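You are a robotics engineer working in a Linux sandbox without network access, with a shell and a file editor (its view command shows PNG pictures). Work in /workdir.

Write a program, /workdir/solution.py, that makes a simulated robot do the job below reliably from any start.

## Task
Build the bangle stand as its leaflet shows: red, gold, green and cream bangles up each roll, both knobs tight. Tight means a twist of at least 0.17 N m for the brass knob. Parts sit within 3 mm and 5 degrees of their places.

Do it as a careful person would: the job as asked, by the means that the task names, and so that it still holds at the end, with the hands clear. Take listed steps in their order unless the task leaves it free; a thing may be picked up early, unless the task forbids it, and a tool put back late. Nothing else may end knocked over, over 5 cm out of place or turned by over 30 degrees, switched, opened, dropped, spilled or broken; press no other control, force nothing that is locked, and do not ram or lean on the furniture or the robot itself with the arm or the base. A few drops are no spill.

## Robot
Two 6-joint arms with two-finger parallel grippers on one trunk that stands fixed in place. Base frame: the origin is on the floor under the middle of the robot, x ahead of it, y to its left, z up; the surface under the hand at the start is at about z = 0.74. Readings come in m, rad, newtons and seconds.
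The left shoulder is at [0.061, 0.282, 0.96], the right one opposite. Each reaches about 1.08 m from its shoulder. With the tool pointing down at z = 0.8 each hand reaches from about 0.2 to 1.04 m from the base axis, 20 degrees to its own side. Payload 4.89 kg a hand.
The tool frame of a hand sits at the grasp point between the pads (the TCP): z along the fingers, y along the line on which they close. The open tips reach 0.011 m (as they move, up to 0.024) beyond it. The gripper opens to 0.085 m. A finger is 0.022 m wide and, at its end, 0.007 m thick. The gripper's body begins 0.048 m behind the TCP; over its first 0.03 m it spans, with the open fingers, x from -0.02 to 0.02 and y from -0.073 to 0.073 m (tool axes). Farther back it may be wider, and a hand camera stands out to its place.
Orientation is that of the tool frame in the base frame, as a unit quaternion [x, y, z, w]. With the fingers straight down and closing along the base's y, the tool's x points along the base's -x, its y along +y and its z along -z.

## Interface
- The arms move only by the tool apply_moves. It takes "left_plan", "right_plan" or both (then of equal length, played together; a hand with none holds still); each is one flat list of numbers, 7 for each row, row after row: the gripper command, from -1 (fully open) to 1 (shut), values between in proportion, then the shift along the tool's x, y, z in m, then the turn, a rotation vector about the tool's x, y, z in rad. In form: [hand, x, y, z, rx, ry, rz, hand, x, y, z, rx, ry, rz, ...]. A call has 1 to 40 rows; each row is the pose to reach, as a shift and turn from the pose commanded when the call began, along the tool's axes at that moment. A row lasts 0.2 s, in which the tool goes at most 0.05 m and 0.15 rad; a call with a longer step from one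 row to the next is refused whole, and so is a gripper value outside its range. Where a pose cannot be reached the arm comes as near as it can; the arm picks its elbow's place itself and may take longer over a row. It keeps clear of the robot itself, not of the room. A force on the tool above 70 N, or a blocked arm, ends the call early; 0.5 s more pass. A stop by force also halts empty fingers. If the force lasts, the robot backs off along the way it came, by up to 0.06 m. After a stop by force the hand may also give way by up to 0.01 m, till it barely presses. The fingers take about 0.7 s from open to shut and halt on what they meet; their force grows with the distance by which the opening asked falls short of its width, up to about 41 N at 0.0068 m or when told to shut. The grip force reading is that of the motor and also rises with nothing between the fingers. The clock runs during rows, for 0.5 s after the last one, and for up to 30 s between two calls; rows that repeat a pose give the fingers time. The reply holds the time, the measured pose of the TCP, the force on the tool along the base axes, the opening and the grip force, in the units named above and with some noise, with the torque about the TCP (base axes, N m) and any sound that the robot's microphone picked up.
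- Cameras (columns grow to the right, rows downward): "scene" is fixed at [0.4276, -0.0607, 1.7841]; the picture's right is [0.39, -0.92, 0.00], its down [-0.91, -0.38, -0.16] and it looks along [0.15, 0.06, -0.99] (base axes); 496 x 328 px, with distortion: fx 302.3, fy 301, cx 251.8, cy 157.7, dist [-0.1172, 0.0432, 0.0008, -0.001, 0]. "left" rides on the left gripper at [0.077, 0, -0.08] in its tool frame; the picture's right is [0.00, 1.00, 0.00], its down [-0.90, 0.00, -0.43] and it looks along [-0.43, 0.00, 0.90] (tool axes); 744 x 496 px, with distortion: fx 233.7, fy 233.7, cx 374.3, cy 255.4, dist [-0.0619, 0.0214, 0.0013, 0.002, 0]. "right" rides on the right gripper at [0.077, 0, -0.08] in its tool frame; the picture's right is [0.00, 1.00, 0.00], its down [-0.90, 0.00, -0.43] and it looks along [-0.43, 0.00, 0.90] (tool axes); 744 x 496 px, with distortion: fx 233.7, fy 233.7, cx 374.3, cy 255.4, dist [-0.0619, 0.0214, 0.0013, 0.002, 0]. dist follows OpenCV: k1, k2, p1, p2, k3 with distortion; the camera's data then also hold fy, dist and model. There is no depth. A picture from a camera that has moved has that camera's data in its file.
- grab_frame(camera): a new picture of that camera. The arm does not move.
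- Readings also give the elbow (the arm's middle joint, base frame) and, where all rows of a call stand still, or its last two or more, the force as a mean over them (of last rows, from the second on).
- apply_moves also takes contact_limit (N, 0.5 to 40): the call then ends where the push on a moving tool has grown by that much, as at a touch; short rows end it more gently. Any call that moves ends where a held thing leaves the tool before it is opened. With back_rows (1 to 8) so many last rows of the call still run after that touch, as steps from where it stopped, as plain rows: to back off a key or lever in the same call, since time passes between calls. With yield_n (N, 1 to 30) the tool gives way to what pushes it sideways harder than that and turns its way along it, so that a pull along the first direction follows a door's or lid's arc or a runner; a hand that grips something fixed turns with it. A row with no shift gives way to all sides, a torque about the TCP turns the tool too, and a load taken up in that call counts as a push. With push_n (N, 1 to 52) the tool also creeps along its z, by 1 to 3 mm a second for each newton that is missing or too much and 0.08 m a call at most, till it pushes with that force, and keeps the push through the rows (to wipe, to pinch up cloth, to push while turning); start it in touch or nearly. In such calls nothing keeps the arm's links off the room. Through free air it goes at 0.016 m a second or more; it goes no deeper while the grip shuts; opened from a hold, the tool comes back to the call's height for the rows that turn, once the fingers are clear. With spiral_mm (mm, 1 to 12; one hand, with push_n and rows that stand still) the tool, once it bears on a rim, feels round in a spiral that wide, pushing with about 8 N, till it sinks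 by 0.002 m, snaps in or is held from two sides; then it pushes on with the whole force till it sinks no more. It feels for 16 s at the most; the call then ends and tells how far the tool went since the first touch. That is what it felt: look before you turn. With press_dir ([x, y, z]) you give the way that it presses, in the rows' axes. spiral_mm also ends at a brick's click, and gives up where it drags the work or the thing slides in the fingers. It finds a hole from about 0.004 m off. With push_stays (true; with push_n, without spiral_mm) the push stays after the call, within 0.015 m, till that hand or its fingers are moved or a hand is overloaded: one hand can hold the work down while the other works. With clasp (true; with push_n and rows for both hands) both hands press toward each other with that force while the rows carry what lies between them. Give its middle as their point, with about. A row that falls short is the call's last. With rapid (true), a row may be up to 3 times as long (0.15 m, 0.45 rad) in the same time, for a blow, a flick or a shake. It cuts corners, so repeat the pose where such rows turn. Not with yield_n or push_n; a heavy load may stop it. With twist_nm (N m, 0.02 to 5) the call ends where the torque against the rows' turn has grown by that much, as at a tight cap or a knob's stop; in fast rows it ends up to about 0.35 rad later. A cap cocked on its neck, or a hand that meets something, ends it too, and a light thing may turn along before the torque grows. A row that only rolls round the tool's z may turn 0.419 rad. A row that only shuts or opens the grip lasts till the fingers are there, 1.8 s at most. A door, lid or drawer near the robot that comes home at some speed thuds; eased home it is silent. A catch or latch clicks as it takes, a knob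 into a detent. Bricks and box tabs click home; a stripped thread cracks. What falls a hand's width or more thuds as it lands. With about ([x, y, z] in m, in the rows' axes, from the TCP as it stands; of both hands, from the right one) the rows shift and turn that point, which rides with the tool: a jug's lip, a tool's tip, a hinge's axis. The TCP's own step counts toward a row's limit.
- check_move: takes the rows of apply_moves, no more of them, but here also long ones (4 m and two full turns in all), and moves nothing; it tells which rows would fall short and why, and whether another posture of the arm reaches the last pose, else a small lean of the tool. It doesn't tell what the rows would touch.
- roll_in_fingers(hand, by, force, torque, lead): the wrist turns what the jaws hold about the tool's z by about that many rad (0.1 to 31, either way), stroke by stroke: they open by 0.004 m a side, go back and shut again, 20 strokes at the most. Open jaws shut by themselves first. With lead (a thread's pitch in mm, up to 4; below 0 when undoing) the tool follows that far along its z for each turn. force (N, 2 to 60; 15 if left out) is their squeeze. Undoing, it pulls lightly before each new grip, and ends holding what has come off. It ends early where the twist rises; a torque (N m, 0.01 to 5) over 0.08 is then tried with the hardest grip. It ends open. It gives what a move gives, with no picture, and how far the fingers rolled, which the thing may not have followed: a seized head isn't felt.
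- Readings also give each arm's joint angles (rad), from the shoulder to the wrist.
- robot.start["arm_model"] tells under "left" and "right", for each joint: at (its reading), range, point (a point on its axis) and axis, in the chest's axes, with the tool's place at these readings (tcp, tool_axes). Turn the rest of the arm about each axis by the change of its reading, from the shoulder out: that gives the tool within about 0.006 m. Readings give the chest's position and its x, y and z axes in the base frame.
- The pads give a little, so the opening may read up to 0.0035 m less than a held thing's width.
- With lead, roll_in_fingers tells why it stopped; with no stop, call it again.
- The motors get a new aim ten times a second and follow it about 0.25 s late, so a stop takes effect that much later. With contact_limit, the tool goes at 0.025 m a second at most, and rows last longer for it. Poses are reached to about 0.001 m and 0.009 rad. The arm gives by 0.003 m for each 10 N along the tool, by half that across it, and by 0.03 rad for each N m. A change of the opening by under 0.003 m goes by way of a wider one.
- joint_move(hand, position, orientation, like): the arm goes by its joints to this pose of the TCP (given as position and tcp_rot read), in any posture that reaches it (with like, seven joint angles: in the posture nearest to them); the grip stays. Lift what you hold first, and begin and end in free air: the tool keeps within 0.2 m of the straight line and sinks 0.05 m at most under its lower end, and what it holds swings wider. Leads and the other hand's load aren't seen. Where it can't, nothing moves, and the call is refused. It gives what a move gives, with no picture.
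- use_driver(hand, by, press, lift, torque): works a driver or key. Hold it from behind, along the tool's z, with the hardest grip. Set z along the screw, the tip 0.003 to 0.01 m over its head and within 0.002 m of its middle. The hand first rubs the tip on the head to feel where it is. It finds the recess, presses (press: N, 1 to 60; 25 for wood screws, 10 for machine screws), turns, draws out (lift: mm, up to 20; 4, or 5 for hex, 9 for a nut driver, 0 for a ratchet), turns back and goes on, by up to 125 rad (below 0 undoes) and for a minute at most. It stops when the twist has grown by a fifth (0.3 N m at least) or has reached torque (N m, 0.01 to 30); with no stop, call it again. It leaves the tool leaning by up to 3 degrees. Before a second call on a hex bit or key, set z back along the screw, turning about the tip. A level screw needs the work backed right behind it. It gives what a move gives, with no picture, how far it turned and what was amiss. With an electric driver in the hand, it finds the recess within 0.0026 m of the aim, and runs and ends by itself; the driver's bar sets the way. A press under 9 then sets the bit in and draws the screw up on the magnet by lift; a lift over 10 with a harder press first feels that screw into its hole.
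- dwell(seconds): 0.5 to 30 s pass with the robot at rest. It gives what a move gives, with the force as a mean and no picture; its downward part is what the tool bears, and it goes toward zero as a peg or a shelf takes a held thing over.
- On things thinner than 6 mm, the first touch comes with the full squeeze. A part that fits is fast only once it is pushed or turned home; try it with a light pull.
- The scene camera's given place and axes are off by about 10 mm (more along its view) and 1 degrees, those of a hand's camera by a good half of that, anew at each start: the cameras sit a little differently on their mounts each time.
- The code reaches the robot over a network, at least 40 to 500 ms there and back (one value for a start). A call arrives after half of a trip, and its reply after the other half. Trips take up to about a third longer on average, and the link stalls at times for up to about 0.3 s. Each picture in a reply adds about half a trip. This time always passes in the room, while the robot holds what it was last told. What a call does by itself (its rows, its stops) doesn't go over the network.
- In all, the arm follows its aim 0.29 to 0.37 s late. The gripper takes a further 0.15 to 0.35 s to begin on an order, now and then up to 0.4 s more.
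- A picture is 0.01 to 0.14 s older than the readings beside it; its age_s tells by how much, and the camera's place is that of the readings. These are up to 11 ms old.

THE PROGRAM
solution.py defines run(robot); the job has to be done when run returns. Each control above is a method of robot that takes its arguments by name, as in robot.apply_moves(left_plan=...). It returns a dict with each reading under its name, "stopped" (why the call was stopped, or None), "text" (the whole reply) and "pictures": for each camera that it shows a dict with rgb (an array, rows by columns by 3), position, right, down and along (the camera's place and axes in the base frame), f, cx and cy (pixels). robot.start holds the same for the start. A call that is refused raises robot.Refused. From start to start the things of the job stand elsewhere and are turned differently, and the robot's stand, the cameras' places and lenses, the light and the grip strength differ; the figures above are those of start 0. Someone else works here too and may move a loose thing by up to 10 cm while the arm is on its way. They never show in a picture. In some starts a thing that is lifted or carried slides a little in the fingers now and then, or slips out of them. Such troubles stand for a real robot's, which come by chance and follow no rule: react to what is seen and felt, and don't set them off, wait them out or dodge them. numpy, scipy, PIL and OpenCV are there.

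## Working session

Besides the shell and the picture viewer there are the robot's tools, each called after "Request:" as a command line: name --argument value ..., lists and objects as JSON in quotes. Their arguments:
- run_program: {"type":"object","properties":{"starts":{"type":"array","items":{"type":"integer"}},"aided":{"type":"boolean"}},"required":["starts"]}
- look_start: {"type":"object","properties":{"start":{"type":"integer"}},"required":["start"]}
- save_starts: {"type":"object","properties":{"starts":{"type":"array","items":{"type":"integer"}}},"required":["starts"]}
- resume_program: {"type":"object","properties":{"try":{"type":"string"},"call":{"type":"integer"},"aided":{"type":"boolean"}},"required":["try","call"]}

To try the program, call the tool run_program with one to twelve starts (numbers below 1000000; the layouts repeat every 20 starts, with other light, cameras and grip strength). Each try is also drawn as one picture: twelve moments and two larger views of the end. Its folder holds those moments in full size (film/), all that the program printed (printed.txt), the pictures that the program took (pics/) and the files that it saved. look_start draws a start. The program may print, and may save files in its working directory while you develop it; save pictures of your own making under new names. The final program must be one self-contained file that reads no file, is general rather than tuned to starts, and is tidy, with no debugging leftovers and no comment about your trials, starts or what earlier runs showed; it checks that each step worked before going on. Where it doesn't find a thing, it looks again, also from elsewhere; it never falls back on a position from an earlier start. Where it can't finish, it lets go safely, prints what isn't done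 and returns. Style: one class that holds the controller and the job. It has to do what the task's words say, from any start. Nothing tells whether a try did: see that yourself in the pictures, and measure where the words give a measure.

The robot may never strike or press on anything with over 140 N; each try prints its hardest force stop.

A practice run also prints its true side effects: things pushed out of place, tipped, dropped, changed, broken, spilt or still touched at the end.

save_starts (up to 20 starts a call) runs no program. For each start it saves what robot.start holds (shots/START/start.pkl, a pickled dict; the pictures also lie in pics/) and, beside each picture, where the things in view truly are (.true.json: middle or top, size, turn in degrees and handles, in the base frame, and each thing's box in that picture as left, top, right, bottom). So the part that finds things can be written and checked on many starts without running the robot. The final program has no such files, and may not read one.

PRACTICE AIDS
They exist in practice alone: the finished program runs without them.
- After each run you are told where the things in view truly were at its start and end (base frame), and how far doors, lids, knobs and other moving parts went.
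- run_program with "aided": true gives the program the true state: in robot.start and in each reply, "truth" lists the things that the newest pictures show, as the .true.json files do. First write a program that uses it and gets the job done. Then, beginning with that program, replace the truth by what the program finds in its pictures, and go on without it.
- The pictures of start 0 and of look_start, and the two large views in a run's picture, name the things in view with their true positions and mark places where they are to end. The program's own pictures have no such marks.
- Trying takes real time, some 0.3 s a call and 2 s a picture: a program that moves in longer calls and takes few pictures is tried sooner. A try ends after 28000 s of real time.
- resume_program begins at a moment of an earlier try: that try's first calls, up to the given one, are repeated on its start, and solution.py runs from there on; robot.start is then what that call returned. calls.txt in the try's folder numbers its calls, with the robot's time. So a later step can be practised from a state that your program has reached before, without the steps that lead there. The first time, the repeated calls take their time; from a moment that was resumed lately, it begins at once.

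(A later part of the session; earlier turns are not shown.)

```bash
cd /workdir && cat src/e_job.py | head -520
```

```text
# -------------------------------------------------------------------------- controller and the job

class BangleStandBuilder:
    """Moves the two arms, keeps track of the things on the table, and builds the stand."""

    def __init__(self, robot):
        self.robot = robot
        self.reading = robot.start
        self.arms = [Record(name=name, side=side, gap=FULL_GAP, calibration=np.zeros(10),
                            offsets=[], table=None, template=None, load=None)
                     for name, side in (("left", 1), ("right", -1))]
        for arm in self.arms:
            arm.aim, arm.parked = self.measured(arm), False
        self.stand = None
        self.loose = []
        self.fitted = []
        self.heights = np.full(GRID.shape[:2], UNSEEN_HEIGHT)
        self.leaflets = np.zeros(GRID.shape[:2])
        self.to_do = [Record(**vars(step), side=side) for step in STEPS for side in step.sides]

    # ------------------------------------------------------------------------------------ moving

    def measured(self, arm):
        lift = TABLE_HEIGHT + arm.calibration[9]
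        return pose(np.array(self.reading[f"{arm.name}_position"]) - lift * UP,
                    Rotation.from_quat(self.reading[f"{arm.name}_tcp_rot"]))

    def send(self, arm, rows, **limits):
        """Plays rows of shifts and turns, keeps track of the commanded pose, tells of a stop."""
        rows = np.array(rows, float)
        plan = np.c_[np.full(len(rows), 1 - 2 * arm.gap / FULL_GAP), rows]
        self.reading = self.robot.apply_moves(**{f"{arm.name}_plan": plan.ravel().tolist()},
                                              **limits)
        stop, there = self.reading["stopped"], self.measured(arm)
        end = compose(arm.aim, pose(rows[-1, :3], Rotation.from_rotvec(rows[-1, 3:])))
        if not stop:
            arm.aim = end
        elif "row's line" in stop:
            line = end.centre - arm.aim.centre
            share = (there.centre - arm.aim.centre) @ line / (line @ line)
            arm.aim = pose(arm.aim.centre + share * line, end.rot)
        else:
            arm.aim = there
        return stop

    def follow(self, arm, poses, **limits):
        """Takes the tool through poses; True if nothing stopped it."""
        for first in range(0, len(poses), 20):
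            steps = [relative(arm.aim, goal) for goal in poses[first:first + 20]]
            if self.send(arm, [[*s.centre, *s.rot.as_rotvec()] for s in steps], **limits):
                return False
        return True

    def move(self, arm, goal, stride=0.04):
        return self.follow(arm, path_through([arm.aim, goal], stride) + [goal] * 2)

    def feel_down(self, arm, goal, force):
        """Goes slowly toward a pose, ending at a touch; returns how far above it the tool ended."""
        self.follow(arm, path_through([arm.aim, goal], 0.01), contact_limit=force)
        return self.measured(arm).centre[2] - goal.centre[2]

    def set_gap(self, arm, gap):
        if gap != arm.gap:
            arm.gap = gap
            self.send(arm, np.zeros((2, 6)))

    def rise(self, arm, height=TRAVEL_HEIGHT):
        """Lifts the tool straight up to a height, or as near to it as the arm reaches."""
        rise = min(height - arm.aim.centre[2], headroom(arm.side, arm.aim))
        return rise < 0.001 or self.move(arm, raised(arm.aim, rise), stride=0.03)

    def travel(self, arm, goal):
        """Goes over everything on the table, and round the leaflets, to a pose; True on arrival."""
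        for other in self.arms:
            if other is not arm:
                self.park(other)
        arm.parked = False
        if not self.rise(arm):
            return False
        room, routes = self.room(), []
        ends = [raised(end, max(TRAVEL_HEIGHT - end.centre[2], 0)) for end in (arm.aim, goal)]
        for lane in (1.2, 0.8, 0.72, 0.64):
            bends = [pose(np.minimum(end.centre, [lane, 9, 9]), end.rot) for end in ends]
            path = [raised(step, min(headroom(arm.side, step), 0))
                    for step in path_through([ends[0], *bends, ends[1]], 0.035)]
            cost = sum(crowding(room, step, arm.gap) + 0.01 for step in path)
            routes.append((cost, path))
        path = min(routes, key=lambda route: route[0])[1]
        goal = raised(goal, min(headroom(arm.side, goal), 0))
        return self.follow(arm, path_through([arm.aim, *path, goal], 0.045) + [goal] * 2)

    def park(self, arm):
        if not arm.parked:
            home = pose([0.42, 0.45 * arm.side, 0.31], pointing_down())
            others, self.arms = self.arms, [arm]
            self.travel(arm, home)
            self.arms, arm.parked = others, True

    # ----------------------------------------------------------------------------------- looking

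    def photograph(self, arm):
        picture = self.robot.grab_frame(camera=arm.name)["pictures"][arm.name]
        axes = np.array([picture["right"], picture["down"], picture["along"]]).T
        rot = Rotation.from_matrix(axes) * CAMERA_TURN.inv()
        told = pose(picture["position"] - rot.apply(CAMERA_PLACE) - TABLE_HEIGHT * UP, rot)
        tone = log_tone(picture["rgb"])
        table = table_tone(tone, arm.table)
        if arm.template is None:
            there = self.measured(arm)
            arm.offsets.append(np.r_[there.centre - told.centre, (there.rot * rot.inv()).as_rotvec()])
            arm.table = table if arm.table is None else arm.table
        lens = np.array([picture["f"], picture["fy"], picture["cx"] - 0.5, picture["cy"] - 0.5,
                         *picture["dist"][:4]])
        return Record(rgb=picture["rgb"], tone=tone - table, lens=lens, told=told,
                      tool=nudged(told, np.median(arm.offsets, axis=0)),
                      gap=self.reading[f"{arm.name}_finger_gap"])

    def look(self, arm):
        return make_view(self.photograph(arm), arm.calibration)

    def vantage(self, arm, spot, height, back=0.0, angles=(0, 0, 0)):
        """The reachable tool pose nearest to that with the camera over and back from a spot."""
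        rot = pointing_down(*np.radians(angles))
        camera = np.r_[spot[:2], height] - about_z(np.radians(angles[0])).apply([back, 0, 0])
        tool = pose(camera - rot.apply(CAMERA_PLACE), rot)
        while headroom(arm.side, tool) < 0.02:
            inward = np.array([0.06, 0.42 * arm.side, tool.centre[2]]) - tool.centre
            tool.centre += 0.005 * inward / np.linalg.norm(inward)
        return tool

    def survey_poses(self, arm):
        spots = ((0.42, 0.2), (0.74, 0.27), (0.55, 0.0), (0.55, 0.42), (0.72, 0.0), (0.3, 0.3))
        return [self.vantage(arm, (x, y * arm.side), 0.38) for x, y in spots]

    def get_to_know(self, arm):
        """Finds the base, calibrates a hand's camera on it, and returns the views taken."""
        side, shots, top = arm.side, [], None
        for tool in self.survey_poses(arm) * 2:
            self.travel(arm, tool)
            shots.append(self.photograph(arm))
            score, found = find_base(make_view(shots[-1], arm.calibration))
            if score > 0.45 and (top is None or score > best):
                best, top = score, found
            if top is None or len(shots) < 2:
                continue
            close = []
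            for height, back, *angles in ((0.38, 0.08, 0, 0, 0), (0.27, 0.06, -70 * side, 0, 0),
                                          (0.28, 0.06, 0, 0, 25), (0.245, 0.06, 0, 0, 0),
                                          (0.225, 0.13, 0, 25, 0), (0.28, 0.06, 0, 0, -25),
                                          (0.27, 0.06, 70 * side, 0, 0)):
                self.move(arm, self.vantage(arm, top.centre, height, back, angles))
                close.append(self.photograph(arm))
                if len(close) == 1:
                    _, top = find_base(make_view(close[0], arm.calibration))
            for shot in shots + close:
                shot.tool = nudged(shot.told, np.median(arm.offsets, axis=0))
            calibration, top = calibrate(close) or (None, None)
            views = [make_view(shot, calibration) for shot in close + shots] if top else []
            stand = top and measure_stand(views[:len(close)], top)
            if stand:
                arm.calibration, arm.aim = calibration, raised(arm.aim, -calibration[9])
                arm.template = granite_template(views[:len(close)], stand)
                self.stand = stand
                return views[len(close):] + views[:len(close)]
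            top = None
        raise RuntimeError("the granite base could not be found and measured")

    def explore(self):
        """Calibrates both hands, lists the loose parts and maps what is in the way."""
        views = []
        for arm in self.arms:
            before = self.stand
            own = self.get_to_know(arm)
            if before and abs(wrap(heading(self.stand.rot) - heading(before.rot))) > np.pi / 2:
                self.stand = compose(self.stand, pose([0, 0, 0], about_z(np.pi)))
                arm.template = arm.template[::-1, ::-1].copy()
            for view in own[:-6]:
                self.take_stock(view, view.camera.centre, 0.32)
            views += own
        for view in views:
            carve(self.heights, view)
        self.leaflets = leaflet_heights(views, self.stand.centre[0] + 0.05)

    def take_stock(self, view, around, reach):
        """Adds what a view shows to the list of loose parts, and returns the parts it showed."""
        shown = []
        for kind in GRIPS:
            for found in find_parts(view, kind, around, reach):
                known = [part for part in self.loose if part.kind == kind
                         and apart(part.pose, found.pose) < (0.05 if kind == "bar" else 0.02)]
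                if found.score < (0.4 if known else 0.62) or self.is_on_base(found.pose):
                    continue
                found.colours *= found.score / np.sum((found.pose.centre - view.camera.centre) ** 2)
                if known:
                    known[0].pose, known[0].colours = found.pose, known[0].colours + found.colours
                else:
                    self.loose.append(found)
                shown.append(known[0] if known else found)
        return shown

    def is_on_base(self, frame):
        return (np.abs(to_frame(self.stand, frame.centre)[:2]) < [0.1, 0.046]).all()

    def follow_stand(self, arm, view):
        """Updates the stand's pose from a view, or else from elsewhere; True if the view did."""
        top = track_granite(view, arm.template, self.stand, 0.012, 0.05)
        if top:
            self.stand = top
            return True
        for back, yaw in ((0.06, 0), (0.12, 60), (0.12, -60), (0.18, 0)):
            self.travel(arm, self.vantage(arm, self.stand.centre, 0.36, back, (yaw, 0, 0)))
            view = self.look(arm)
            for shift, turn in ((0.012, 0.05), (0.13, np.pi)):
                top = track_granite(view, arm.template, self.stand, shift, turn)
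                if top:
                    self.stand = top
                    return False
        raise RuntimeError("the stand could not be found again")

    def room(self, without=None):
        """Room at each level, counting all that is known to stand on the table but for one part."""
        heights = self.heights.copy()
        things = [(part.kind, part.pose) for part in self.loose if part is not without]
        if without:
            heights[footprint(SHAPES[without.kind], without.pose, 0.008)] = 0
        if self.stand:
            heights[footprint(SHAPES["base"], self.stand, 0.008)] = 0
            things += [("base", raised(self.stand, -BASE_TOP / 2))]
            things += [("rod", self.spot(side, (BASE_TOP + ROD_TOP) / 2)) for side in (-1, 1)]
            things += [(step.kind, self.spot(step.side, step.height)) for step in self.fitted]
        for kind, frame in things:
            top = frame.centre[2] + SHAPES[kind].half
            heights = np.maximum(heights, top * footprint(SHAPES[kind], frame, 0.001))
        return room_at_levels(np.maximum(heights, self.leaflets))

    def spot(self, side, height):
        """The pose at a height on a rod, or midway between the rods."""
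        return compose(self.stand, pose([side * ROD_OFFSET, 0, height - BASE_TOP]))

    # ----------------------------------------------------------------------------------- picking

    def candidates(self, step):
        """The listed parts that would do for a step, the surest first."""
        parts = [part for part in self.loose if part.kind == step.kind]
        if step.colour is None:
            return parts
        index = COLOURS.index(step.colour)
        parts = [part for part in parts if part.colours[index] >= 0.7 * part.colours.max()]
        return sorted(parts, key=lambda part: -part.colours[index] / (part.colours.sum() + 1e-9))

    def search(self, step):
        """Looks over the table till a part for this step is listed."""
        for first, last in ((0, 2), (2, 6)):
            for arm in sorted(self.arms, key=lambda arm: arm.parked):
                for tool in self.survey_poses(arm)[first:last]:
                    if self.candidates(step):
                        return
                    self.travel(arm, tool)
                    view = self.look(arm)
                    self.take_stock(view, view.camera.centre, 0.32)
                    carve(self.heights, view)

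    @staticmethod
    def yaws_for(kind, frame):
        if kind != "bar":
            return np.linspace(-MAX_YAW, MAX_YAW, 17)
        yaws = wrap(heading(frame.rot) + np.array([0, np.pi]))
        return yaws[np.abs(yaws) < MAX_YAW]

    @staticmethod
    def grasp_pose(part, yaw, pitch):
        grip, rot = GRIPS[part.kind], pointing_down(yaw, pitch)
        held_spot = np.r_[part.pose.centre[:2], grip.height + 0.008 * np.sin(pitch)]
        return pose(held_spot - rot.apply([0, 0, grip.depth]), rot)

    def plan_grasp(self, part, step, arms):
        """The arm, yaw and pitch with most room for taking a part and bringing it to its place."""
        room, grip, plans = self.room(without=part), GRIPS[part.kind], []
        for arm in arms:
            for pitch in (0, 0.12, 0.24, 0.36):
                hold = relative(self.grasp_pose(part, 0, pitch), pose(part.pose.centre))
                load = Record(kind=part.kind, hold=hold)
                if not self.placings(arm, load, step):
                    continue
                for yaw in self.yaws_for(part.kind, part.pose):
                    tool = self.grasp_pose(part, yaw, pitch)
                    if headroom(arm.side, tool) > ROD_TOP + 0.02:
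                        cost = (crowding(room, tool, grip.width + 0.014) + 4 * pitch
                                + 0.05 * yaw ** 2 + 0.1 * arm.parked
                                + 4 * max(-arm.side * part.pose.centre[1], 0))
                        plans.append((cost, arm, yaw, pitch))
        return min(plans, key=lambda plan: plan[0])[1:] if plans else None

    def pick(self, part, step):
        """Takes a part off the table; returns the arm that holds it, or None."""
        grip, shape = GRIPS[part.kind], SHAPES[part.kind]
        plan = self.plan_grasp(part, step, self.arms)
        if not plan:
            raise RuntimeError(f"a {part.kind} lies out of reach")
        arm, yaw, pitch = plan
        self.set_gap(arm, grip.width + 0.014)
        for _ in range(3):
            tool = self.grasp_pose(part, yaw, pitch)
            self.travel(arm, raised(tool, TRAVEL_HEIGHT - tool.centre[2]))
            view, listed = self.look(arm), part.pose
            shown = self.take_stock(view, part.pose.centre, 0.16)
            carve(self.heights, view)
            if not any(part is other for other in shown):
                self.loose = [other for other in self.loose if other is not part]
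                return None
            if apart(listed, part.pose) < 0.006:
                break
        else:
            return None
        if part.kind == "bar":
            yaw += wrap(heading(part.pose.rot) - yaw, np.pi)
        clear = 2 * shape.half - grip.height + 0.025
        if self.feel_down(arm, raised(self.grasp_pose(part, yaw, pitch), clear), 8) > 0.004:
            return self.back_off(arm)
        self.move(arm, arm.aim)
        if not self.look_closely(arm, part) or not any(part is p for p in self.candidates(step)):
            return self.back_off(arm)
        if part.kind == "bar":
            yaw += wrap(heading(part.pose.rot) - yaw, np.pi)
        tool = self.grasp_pose(part, yaw, pitch)
        self.move(arm, raised(tool, clear))
        if self.feel_down(arm, tool, 8) > 0.002:
            return self.back_off(arm)
        self.set_gap(arm, grip.width - 0.0055)
        view = self.has_grip(arm, part.kind) and self.look_closely(arm, part)
        if not view:
            self.set_gap(arm, grip.width + 0.014)
            return self.back_off(arm)
        turn = wrap(heading(part.pose.rot) - yaw, np.pi) if part.kind == "bar" else 0
        hold = relative(view.tool, pose(part.pose.centre, about_z(yaw + turn)))
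        arm.load = Record(kind=part.kind, colours=part.colours, hold=hold)
        self.loose = [other for other in self.loose if other is not part]
        return arm

    def back_off(self, arm):
        self.rise(arm)

    def look_closely(self, arm, part):
        """Refines a listed part's pose and colour; returns the view, or None if it isn't there."""
        view, shape = self.look(arm), SHAPES[part.kind]
        moves = table_moves(0.005, 0.06 if part.kind == "bar" else 0)
        frame, support = fit_outline([view], shape, part.pose, moves)
        if support < 0.5:
            return None
        part.pose = frame
        if part.kind == "bangle":
            part.colours = part.colours + bangle_colours(view, frame) / 0.15 ** 2
        return view

    def has_grip(self, arm, kind):
        return abs(self.reading[f"{arm.name}_finger_gap"] - GRIPS[kind].width) < 0.003

    # ----------------------------------------------------------------------------------- placing

    def placings(self, arm, load, step):
        """Reachable pairs of tool poses that have the load over its place, and in it."""
        place, pairs = self.spot(step.side, step.height), []
        hover = ROD_TOP + 0.015 + SHAPES[load.kind].half - step.height
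        for yaw in self.yaws_for(load.kind, place):
            tool = compose(pose(place.centre, about_z(yaw)), inverse(load.hold))
            if headroom(arm.side, tool) > hover:
                pairs.append((raised(tool, hover), tool))
        return pairs

    def lowest(self, load, step):
        """How far above its place a load is when the palm comes to the rod's tip."""
        return max(ROD_TOP - PALM_DEPTH - load.hold.centre[2] - step.height, 0) \
            if load.kind == "bangle" else 0.0

    def check_load(self, arm, view):
        """Measures how the load sits in the fingers; False if it isn't seen there."""
        load = arm.load
        x, y, z = view.tool.rot.as_matrix().T
        moves = [np.r_[0.01 * x, 0, 0, 0], np.r_[0.01 * z, 0, 0, 0], np.r_[0, 0, 0, 0.3 * y]]
        frame, support = fit_outline([view], SHAPES[load.kind], compose(view.tool, load.hold), moves)
        hold = relative(view.tool, frame)
        shift = np.linalg.norm(hold.centre - load.hold.centre)
        tilt = (hold.rot * load.hold.rot.inv()).magnitude()
        doubt = 1.0 if load.kind in ("bangle", "knob") else 0.3
        if support > 0.5 and (shift > 0.002 * doubt or tilt > 0.08 * doubt):
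            load.hold = hold
        return support > 0.5

    def place(self, arm, step):
        """Brings the load to its place and lets go of it there; True if it did."""
        load, room = arm.load, self.room()
        for attempt in range(8):
            if not self.has_grip(arm, load.kind):
                return False
            options = self.placings(arm, load, step)
            if not options:
                return False
            over, tool = min(options, key=lambda pair: (
                crowding(room, raised(pair[1], self.lowest(load, step)), arm.gap + 0.018)
                + 0.05 * tool_angles(pair[1].rot)[0] ** 2
                + 0.1 * (attempt > 0) * (pair[1].rot * arm.aim.rot.inv()).magnitude()))
            change = relative(arm.aim, over)
            if attempt and np.linalg.norm(change.centre) < 0.004 and change.rot.magnitude() < 0.06:
                if self.seat(arm, over, tool, self.lowest(load, step)):
                    self.let_go(arm, over.centre[2])
                    return True
                self.move(arm, over, stride=0.01)
            elif attempt and np.linalg.norm(change.centre) < 0.02 and change.rot.magnitude() < 0.3:
                self.move(arm, over, stride=0.01)
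            elif not self.travel(arm, over):
                continue
            view = self.look(arm)
            if not self.check_load(arm, view):
                return False
            if not self.follow_stand(arm, view):
                room = self.room()
        return False

    def seat(self, arm, over, tool, short):
        """Lowers the load from over its place, feeling round if it catches; True once it is down."""
        self.move(arm, over)
        for _ in range(3):
            beyond = 0.0 if short else 0.002
            if self.feel_down(arm, raised(tool, short - beyond), 5) < beyond + 0.0025:
                return self.has_grip(arm, arm.load.kind)
            if arm.load.kind == "bangle" or not self.has_grip(arm, arm.load.kind):
                return False
            before = self.measured(arm).centre[2]
            self.send(arm, np.zeros((4, 6)), push_n=6, spiral_mm=3,
                      press_dir=arm.aim.rot.inv().apply(-UP).tolist())
            if before - self.measured(arm).centre[2] < 0.0015:
                return False
            tool = pose([*arm.aim.centre[:2], tool.centre[2]], arm.aim.rot)
        return False

    def let_go(self, arm, height):
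        self.set_gap(arm, GRIPS[arm.load.kind].width + 0.012)
        arm.load = None
        self.rise(arm, height)

    def set_down(self, arm):
        """Puts the load on a free spot of the table, from where it can be taken again."""
        load, shape = arm.load, SHAPES[arm.load.kind]
        x, y = GRID[..., 0], GRID[..., 1]
        lack = np.maximum(shape.radius + shape.core.max() + 0.04 - self.room()[0], 0)
        cost = 10 * lack + np.hypot(x - 0.5, y - 0.15 * arm.side)
        spot = pose(GRID.reshape(-1, 3)[cost.argmin()] + shape.half * UP)
        tool = compose(spot, inverse(load.hold))
        self.travel(arm, raised(tool, ROD_TOP + 0.02))
        if self.has_grip(arm, load.kind):
            self.feel_down(arm, raised(tool, -0.015), 4)
            self.loose.append(Record(kind=load.kind, pose=spot, colours=load.colours))
        self.let_go(arm, TRAVEL_HEIGHT)

    def is_fitted(self, arm, step):
        """Looks whether the part of a step sits in its place."""
        view = self.look(arm)
        self.follow_stand(arm, view)
        place = self.spot(step.side, step.height)
        frame, support = fit_outline([view], SHAPES[step.kind], place, table_moves(0.004))
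        return support > 0.2

    # ---------------------------------------------------------------------------------- screwing

    def spin(self, arm, angle, step, lead=0.0, **limits):
        """Turns the tool about its own axis, clockwise from above; tells of a stop."""
        angles = np.linspace(0, angle, int(np.ceil(abs(angle) / step)) + 1)[1:]
        return self.send(arm, [[0, 0, lead * a, 0, 0, a] for a in angles], **limits)

    def take_knob(self, arm, side, height, yaw, gap):
        """Sets the fingers anew on a knob, on the line of its rod."""
        grip = GRIPS["knob"]
        self.set_gap(arm, grip.width + 0.01)
        now = tool_angles(arm.aim.rot)[0]
        self.spin(arm, now - yaw, 0.41)
        tool = pose(self.spot(side, height + grip.depth).centre, pointing_down(yaw))
        self.follow(arm, path_through([arm.aim, tool], 0.01))
        self.set_gap(arm, gap)

    def tighten(self, arm, step):
        """Screws a knob down stroke by stroke and makes it tight; True if the twist showed it."""
        grip, height = GRIPS["knob"], step.height
        tool = pose(self.spot(step.side, height + grip.depth).centre, pointing_down())
        if headroom(arm.side, tool) < 0.025:
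            arm = max(self.arms, key=lambda other: headroom(other.side, tool))
        self.set_gap(arm, grip.width + 0.01)
        self.travel(arm, raised(tool, 0.025))
        self.feel_down(arm, tool, 8)
        for _ in range(15):
            self.take_knob(arm, step.side, height, MAX_YAW, grip.width - 0.002)
            stop = self.spin(arm, 2 * MAX_YAW, 0.41, THREAD_LEAD, twist_nm=0.1)
            turned = MAX_YAW - tool_angles(arm.aim.rot)[0]
            height = max(height - THREAD_LEAD * turned, KNOB_TIGHT_HEIGHT)
            if stop:
                break
        twist = 0.0
        for _ in range(3):
            self.take_knob(arm, step.side, height, 0.4, 0.0)
            self.spin(arm, 0.8, 0.02, twist_nm=KNOB_TORQUE - self.twist(arm))
            twist = self.twist(arm)
            if twist > 0.8 * KNOB_TORQUE:
                break
        self.set_gap(arm, grip.width + 0.01)
        self.rise(arm, tool.centre[2] + 0.025)
        return twist > 0.8 * KNOB_TORQUE

    def twist(self, arm):
        """The torque with which a knob resists being screwed down."""
        self.reading = self.robot.dwell(seconds=0.5)
        return self.reading[f"{arm.name}_ft_torque"][2]

    # ----------------------------------------------------------------------------------- the job

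    def fit_next(self):
        """One attempt at the next part in the leaflet's order; True if it is then in place."""
        first = self.to_do[0]
        self.search(first)
        parts = self.candidates(first)
        if not parts:
```

```bash
cd /workdir && sed -n 520,560p src/e_job.py; cat dev/debug.py; cat src/c_parts.py src/d_room.py
```

```text
        if not parts:
            raise RuntimeError(f"no {self.name_of(first)} was found")
        step = min((step for step in self.to_do if step.height == first.height),
                   key=lambda step: apart(self.spot(step.side, 0), parts[0].pose))
        arm = self.pick(parts[0], step)
        if not arm:
            return False
        if not self.place(arm, step):
            if self.has_grip(arm, step.kind):
                self.set_down(arm)
            else:
                self.let_go(arm, TRAVEL_HEIGHT)
            return False
        if not self.is_fitted(arm, step):
            return False
        if step.kind == "knob" and not self.tighten(arm, step):
            raise RuntimeError("a knob did not become tight")
        self.to_do = [other for other in self.to_do if other is not step]
        self.fitted.append(step)
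        return True

    @staticmethod
    def name_of(step):
        return f"{step.colour} {step.kind}" if step.colour else step.kind

    def build(self):
        try:
            self.explore()
            while self.to_do:
                if not any(self.fit_next() for _ in range(8)):
                    raise RuntimeError(f"the {self.name_of(self.to_do[0])} could not be fitted")
        except (RuntimeError, self.robot.Refused) as trouble:
            print(f"Stopped: {trouble}. Not done:", ", ".join(map(self.name_of, self.to_do)))
        for arm in self.arms:
            if arm.load:
                self.set_down(arm)
            self.park(arm)


def run(robot):
    BangleStandBuilder(robot).build()


# ======================= development wrapper (not part of the final program) =======================
import pickle as _pickle, time as _time, traceback as _tb, functools as _ft
_LOG = open('dbg.txt', 'w'); _SHOTS = []; _DEPTH = [0]; _CALLS = [0]; _TRUTH = [None]
def _fmt(x):
    if isinstance(x, Record):
        if hasattr(x, 'aim'): return x.name
        if hasattr(x, 'centre'):
            z = x.rot.apply([0, 0, 1.0])
            a = tool_angles(x.rot) if z[2] < 0 else x.rot.as_euler('ZYX')
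            return 'P(%s|%s)' % (' '.join('%.1f' % v for v in x.centre * 1e3), ' '.join('%.1f' % v for v in np.degrees(a)))
        if hasattr(x, 'rgb'): return 'view'
        return '{' + ' '.join(f'{k}={_fmt(v)}' for k, v in vars(x).items() if k != 'sides') + '}'
    if isinstance(x, (float, np.floating)): return '%.4g' % x
    if isinstance(x, np.ndarray): return str(np.round(x, 3).tolist()) if x.size < 12 else 'array'
    if isinstance(x, (list, tuple)): return '[' + ', '.join(_fmt(v) for v in x[:14]) + ']'
    return str(x)[:150]
def _log(*a):
    _LOG.write('  ' * _DEPTH[0] + ' '.join(str(v) for v in a) + '\n'); _LOG.flush()
def _trace(name, fn, skip):
    @_ft.wraps(fn)
    def inner(*a, **k):
        _log('>', name, *[_fmt(v) for v in a[skip:]]); _DEPTH[0] += 1
        try: r = fn(*a, **k)
        finally: _DEPTH[0] -= 1
        _log('<', name, '=', _fmt(r))
        if name in ('check_load', 'pick') and (r or name == 'check_load'):
            arm = r if name == 'pick' else a[1]
            if arm.load: _log('  hold', np.round(arm.load.hold.centre * 1e3, 1), np.round(np.degrees((arm.load.hold.rot * pointing_down()).as_rotvec()), 1))
        if name == 'follow_stand': _log('  stand', _fmt(a[0].stand))
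        return r
    return inner
def _quiet(name, fn):
    def inner(*a, **k):
        r = fn(*a, **k)
        if _DEPTH[0] and _NOW[0]: _log('.', name, _fmt(r))
        return r
    return inner
_NOW = [True]
def _mute(fn):
    def inner(*a, **k):
        old = _NOW[0]; _NOW[0] = False
        try: return fn(*a, **k)
        finally: _NOW[0] = old
    return inner
find_parts = _mute(find_parts); calibrate = _mute(calibrate); measure_stand = _mute(measure_stand)
fit_outline = _quiet('fit', fit_outline)
_mg = match_granite; _SC = [0]
def match_granite(*a, **k):
    r = _mg(*a, **k); _SC[0] = r[0]; return r
_tg = track_granite
def track_granite(*a):
    r = _tg(*a); _log('. granite %.2f' % _SC[0], _fmt(r)); return r
_B = BangleStandBuilder
for _n in _TRACED:
    if hasattr(_B, _n) and not isinstance(vars(_B)[_n], staticmethod): setattr(_B, _n, _trace(_n, getattr(_B, _n), 1))
class _Robot:
    def __init__(s, r): s.r = r; s.start = r.start; s.Refused = r.Refused; s.b = None
    def __getattr__(s, n):
        def call(**k):
            _CALLS[0] += 1
            r = getattr(s.r, n)(**k)
            if r.get('truth'): _TRUTH[0] = r['truth']
            if n == 'grab_frame':
                _log(f'#{_CALLS[0]} picture {len(_SHOTS)}')
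                return r
            h = 'left' if 'left_plan' in k else 'right' if 'right_plan' in k else s.h
            s.h = h
            rows = len(k.get(h + '_plan', [])) // 7
            extra = {a: b for a, b in k.items() if not a.endswith('_plan') and a != 'press_dir'}
            txt = [l for l in r['text'].split('\n') if not l.startswith(('left_', 'right_', 'chest', 'clock', 'left joints', 'right joints', 'stopped in row', 'truth'))]
            _log(f"#{_CALLS[0]} t={r['clock']} {n[:5]} {h[0]} n={rows} {extra or ''} p={np.round((np.array(r[h+'_position']) - [0, 0, .74]) * 1e3, 1).tolist()} F={r[h+'_ft_force']} T={r[h+'_ft_torque']} gap={r[h+'_finger_gap']} {r[h+'_gripper_force']}", r['stopped'] or '', txt or '')
            return r
        return call
_ph = _B.photograph
def _photograph(self, arm):
    _TRUTH[0] = None
    shot = _ph(self, arm)
    import inspect
    tag = '/'.join(f.function for f in inspect.stack()[1:7] if f.function not in ('inner', 'look', '<genexpr>'))
    _SHOTS.append(dict(hand=arm.name, tag=tag, call=_CALLS[0], truth=_TRUTH[0], cal=arm.calibration, stand=self.stand, gap=shot.gap, tool=shot.tool, lens=shot.lens, table=log_tone(shot.rgb[:8, :8])[2, 2] - shot.tone[2, 2], load=arm.load and Record(**vars(arm.load)), rgb=cv2.imencode('.png', shot.rgb)[1]))
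    e = self.measured(arm); d = (e.centre - arm.aim.centre) * 1e3
    if np.abs(d).max() > 2: _log('!! off aim', d.round(1))
    if _TRUTH[0] and arm.load:
        c = compose(pose(e.centre), pose(e.rot.apply(arm.load.hold.centre))).centre
        t = min(_TRUTH[0], key=lambda t: np.linalg.norm(np.array(t['centre']) - [0, 0, .74] - c))
        _log('  TRUE hold', t['name'], np.round(to_frame(e, np.array(t['centre']) - [0, 0, .74]) * 1e3, 1), 'tilt', t['tilt'], 'yaw', t['yaw'])
    return shot
_B.photograph = _photograph
def _state(b): return {k: v for k, v in vars(b).items() if k not in ('robot', 'reading')}
_fn = _B.fit_next
def _fit_next(self):
    _pickle.dump(_state(self), open(f'state_{_CALLS[0]:04d}.pkl', 'wb'))
    return _fn(self)
_B.fit_next = _fit_next
def run(robot):
    b = _B(_Robot(robot)); t0 = _time.process_time()
    if _RESUME:
        vars(b).update(_pickle.load(open(_RESUME, 'rb'))); b.explore = lambda: None
    try: b.build()
    except Exception:
        _log(_tb.format_exc()); print(_tb.format_exc()[-600:])
    _pickle.dump(_SHOTS, open('shots.pkl', 'wb')); _pickle.dump(_state(b), open('state_end.pkl', 'wb'))
    print('cpu', round(_time.process_time() - t0), 'clock', b.reading['clock'], 'left', len(b.to_do))

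# -------------------------------------------------------------------------------- the loose parts

def propose(view, kind, around, reach):
    """Rough poses where parts of a kind may stand upright on the table, the likeliest first."""
    shape, step = SHAPES[kind], 0.002
    ground = plane_grid(pose([*around[:2], 0]), reach, reach, step)
    levels = {"roll": (0.003, 0.066), "knob": (0.008, 0.019)}.get(kind, (0.003, 0.011))
    likeness = np.min([evidence(sample(view, view.tone, ground + z * UP), kind) for z in levels], 0)
    likeness = np.float32(likeness * in_sight(view, ground + shape.half * UP))
    yaws = np.radians(np.arange(0, 180, 6)) if kind == "bar" else [0.0]
    scores = np.array([cv2.filter2D(likeness, -1, footprint_filter(shape, yaw, step, 0.005))
                       for yaw in yaws])
    best = scores.max(0)
    rows, columns = np.nonzero((best > 0.25) & (best == cv2.dilate(best, np.ones((13, 13)))))
    order = np.argsort(-best[rows, columns])[:16 if kind == "bangle" else 6]
    return [pose(ground[y, x] + shape.half * UP, about_z(yaws[scores[:, y, x].argmax()]))
            for y, x in zip(rows[order], columns[order])]


def tones_beside(view, shape, frame):
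    """Tones just inside and just outside a shape's silhouette."""
    points, normals, _, silhouette = outline(view, shape, frame)
    if silhouette.sum() < 10:
        return None
    pixels = project(view, to_world(frame, points[silhouette]))
    scale = view.lens[0] / np.linalg.norm(frame.centre - view.camera.centre)
    inward = scale * (0.0017 if shape.thin else 0.004)
    return [read_pixels(view.tone, pixels + shift * normals[silhouette])
            for shift in (-inward, 2 + scale * 0.004)]


def bangle_colours(view, frame):
    """How much a bangle's rim and inner wall look like each of the four colours."""
    shape = SHAPES["bangle"]
    eye = to_frame(frame, view.camera.centre)
    near = np.sign(eye[2]) * shape.half
    far_side = shape.circle[shape.circle @ eye[:2] < -0.5 * np.hypot(*eye[:2])]
    points = to_world(frame, np.vstack(
        [np.c_[0.0287 * shape.circle, np.full(len(shape.circle), near)]]
        + [np.c_[shape.bore * far_side, np.full(len(far_side), z * near)] for z in (0.5, 0, -0.3)]))
    points = points[in_sight(view, points)]
    if len(points) < 10:
        return np.zeros(4)
    red, blue, _ = sample(view, view.tone, points).T
    vivid = [ramp(np.percentile(red + np.minimum(blue, 0), 75), 0.05, 0.25),
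             ramp(np.percentile(-blue, 75), 0.12, 0.35),
             ramp(np.percentile(-red, 75), 0.17, 0.35)]
    vivid[1] *= 1 - vivid[2]
    return np.array(vivid + [1 - max(vivid)])


def judge_part(view, kind, frame, support):
    """From 0 to 1: how surely a fitted outline is a whole part of this kind."""
    tones = tones_beside(view, SHAPES[kind], frame)
    if tones is None:
        return 0.0
    inside, outside = tones
    whole = in_sight(view, to_world(frame, np.vstack(SHAPES[kind].rings))).mean()
    contrast = evidence(inside, kind).mean() - evidence(outside, kind).mean()
    on_table = 1 - evidence(outside, "anything").mean()
    if kind == "bangle":
        hole = sample(view, view.tone, plane_grid(frame, 0.009, 0.009, 0.003))
        contrast = min(contrast, 1 - evidence(hole, "anything").mean())
    return support * ramp(contrast, 0, 0.5) * ramp(on_table, 0.15, 0.4) * ramp(whole, 0.6, 0.95)


def find_parts(view, kind, around, reach):
    """The parts of a kind that stand upright on the table within reach of a point."""
    parts = []
    for guess in propose(view, kind, around, reach):
        moves = table_moves(0.006, 0.1 if kind == "bar" else 0)
        frame, support = fit_outline([view], SHAPES[kind], guess, moves)
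        score = judge_part(view, kind, frame, support)
        if score > 0.2:
            colours = bangle_colours(view, frame) if kind == "bangle" else np.zeros(4)
            parts.append(Record(kind=kind, pose=frame, score=score, colours=colours))
    return parts


# ----------------------------------------------------------------------------- what is in the way

GRID_STEP = 0.005
GRID = plane_grid(pose([0.7, 0, 0]), 0.5, 0.75, GRID_STEP)
LEVELS = np.array([0, 8, 16, 30, 45, 65, 85, 110, 135, 160, 190, 220, 250]) / 1000
UNSEEN_HEIGHT = 0.11
LEAFLET_LEAN = 0.74
LEAFLET_HEIGHT = 0.27


def seen_through(view, points):
    """Which points lie in front of bare table in a view, and so are in free air."""
    if view.bare is None:
        bare = (evidence(view.tone, "anything") < 0.5) & (view.tone[..., 2] > -1)
        view.bare = cv2.morphologyEx(np.uint8(bare), cv2.MORPH_OPEN, np.ones((5, 5))) > 0
    free = in_sight(view, points) & (points[..., 2] < view.camera.centre[2] - 0.03)
    columns, rows = np.round(project(view, points[free])).astype(int).T
    free[free.copy()] = view.bare[rows, columns]
    return free


def carve(heights, view):
    """Lowers a height map wherever the view shows free air."""
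    for level in LEVELS[LEVELS < UNSEEN_HEIGHT]:
        higher = heights > level
        free = seen_through(view, GRID[higher] + level * UP)
        heights[higher] = np.where(free, level, heights[higher])


def leaflet_heights(views, beyond):
    """Height map of the leaflets, which lean away from the robot over table that can be seen."""
    foot = GRID[..., 0] > beyond
    for level in (0, 0.04, 0.08):
        for view in views:
            foot[foot.copy()] = ~seen_through(view, GRID[foot] + [LEAFLET_LEAN * level, 0, level])
    foot = cv2.morphologyEx(np.uint8(foot), cv2.MORPH_CLOSE, np.ones((5, 3)))
    foot = cv2.morphologyEx(foot, cv2.MORPH_OPEN, np.ones((21, 3)))
    depth = GRID_STEP * np.cumsum(np.maximum.accumulate(foot, axis=1), axis=1)
    return np.minimum(depth / LEAFLET_LEAN + 0.015 * (depth > 0), LEAFLET_HEIGHT)


def footprint(shape, frame, margin):
    local = np.abs(to_frame(frame, GRID)[..., :2])
    return np.linalg.norm(np.maximum(local - shape.core, 0), axis=-1) < shape.radius + margin


def room_at_levels(heights):
    """For each level, the distance from each cell to the nearest thing that stands higher."""
    def distance(mask):
        return cv2.distanceTransform(np.uint8(mask), cv2.DIST_L2, 5).clip(0, 1000)

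    return GRID_STEP * np.array([distance(heights <= z) - distance(heights > z) for z in LEVELS])


def hand_outline(gap):
    """Points on the underside of a hand, in its tool frame, and the room wanted round each."""
    half, tip = gap / 2, finger_reach(gap)
    ring = SHAPES["rod"].circle[::6]
    fingers = [(half + 0.001, tip), (half + 0.008, tip), (half + 0.02, -0.02)]
    points = [(x, side * y, z) for x in (-0.011, 0.011) for side in (-1, 1) for y, z in fingers]
    points += [(x, side * max(half + 0.031, 0.063), -0.04)
               for x in (-0.018, 0, 0.018) for side in (-1, 1)]
    points += [(x, y, -0.055) for x in (0.055, 0.1) for y in (-0.025, 0.025)]
    points += [(*(radius * direction), z)
               for radius, z in ((0.045, -0.07), (0.06, -0.17)) for direction in ring]
    points = np.array(points)
    return points, np.where(points[:, 2] > -0.03, 0.015, 0.03)


def crowding(room, tool, gap):
    """How badly a hand at this pose lacks room; about 1 for each point that touches something."""
    local, wanted = hand_outline(gap)
    points = to_world(tool, local)
    cells = np.round((points - GRID[0, 0])[:, :2] / GRID_STEP).astype(int)
    columns, rows = np.clip(cells, 0, np.array(GRID.shape[1::-1]) - 1).T
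    levels = np.maximum(np.searchsorted(LEVELS, points[:, 2] - 0.003) - 1, 0)
    lack = np.clip(1 - room[levels, rows, columns] / wanted, 0, 2)
    return (lack ** 2) @ (points[:, 2] < LEAFLET_HEIGHT + 0.01)
```

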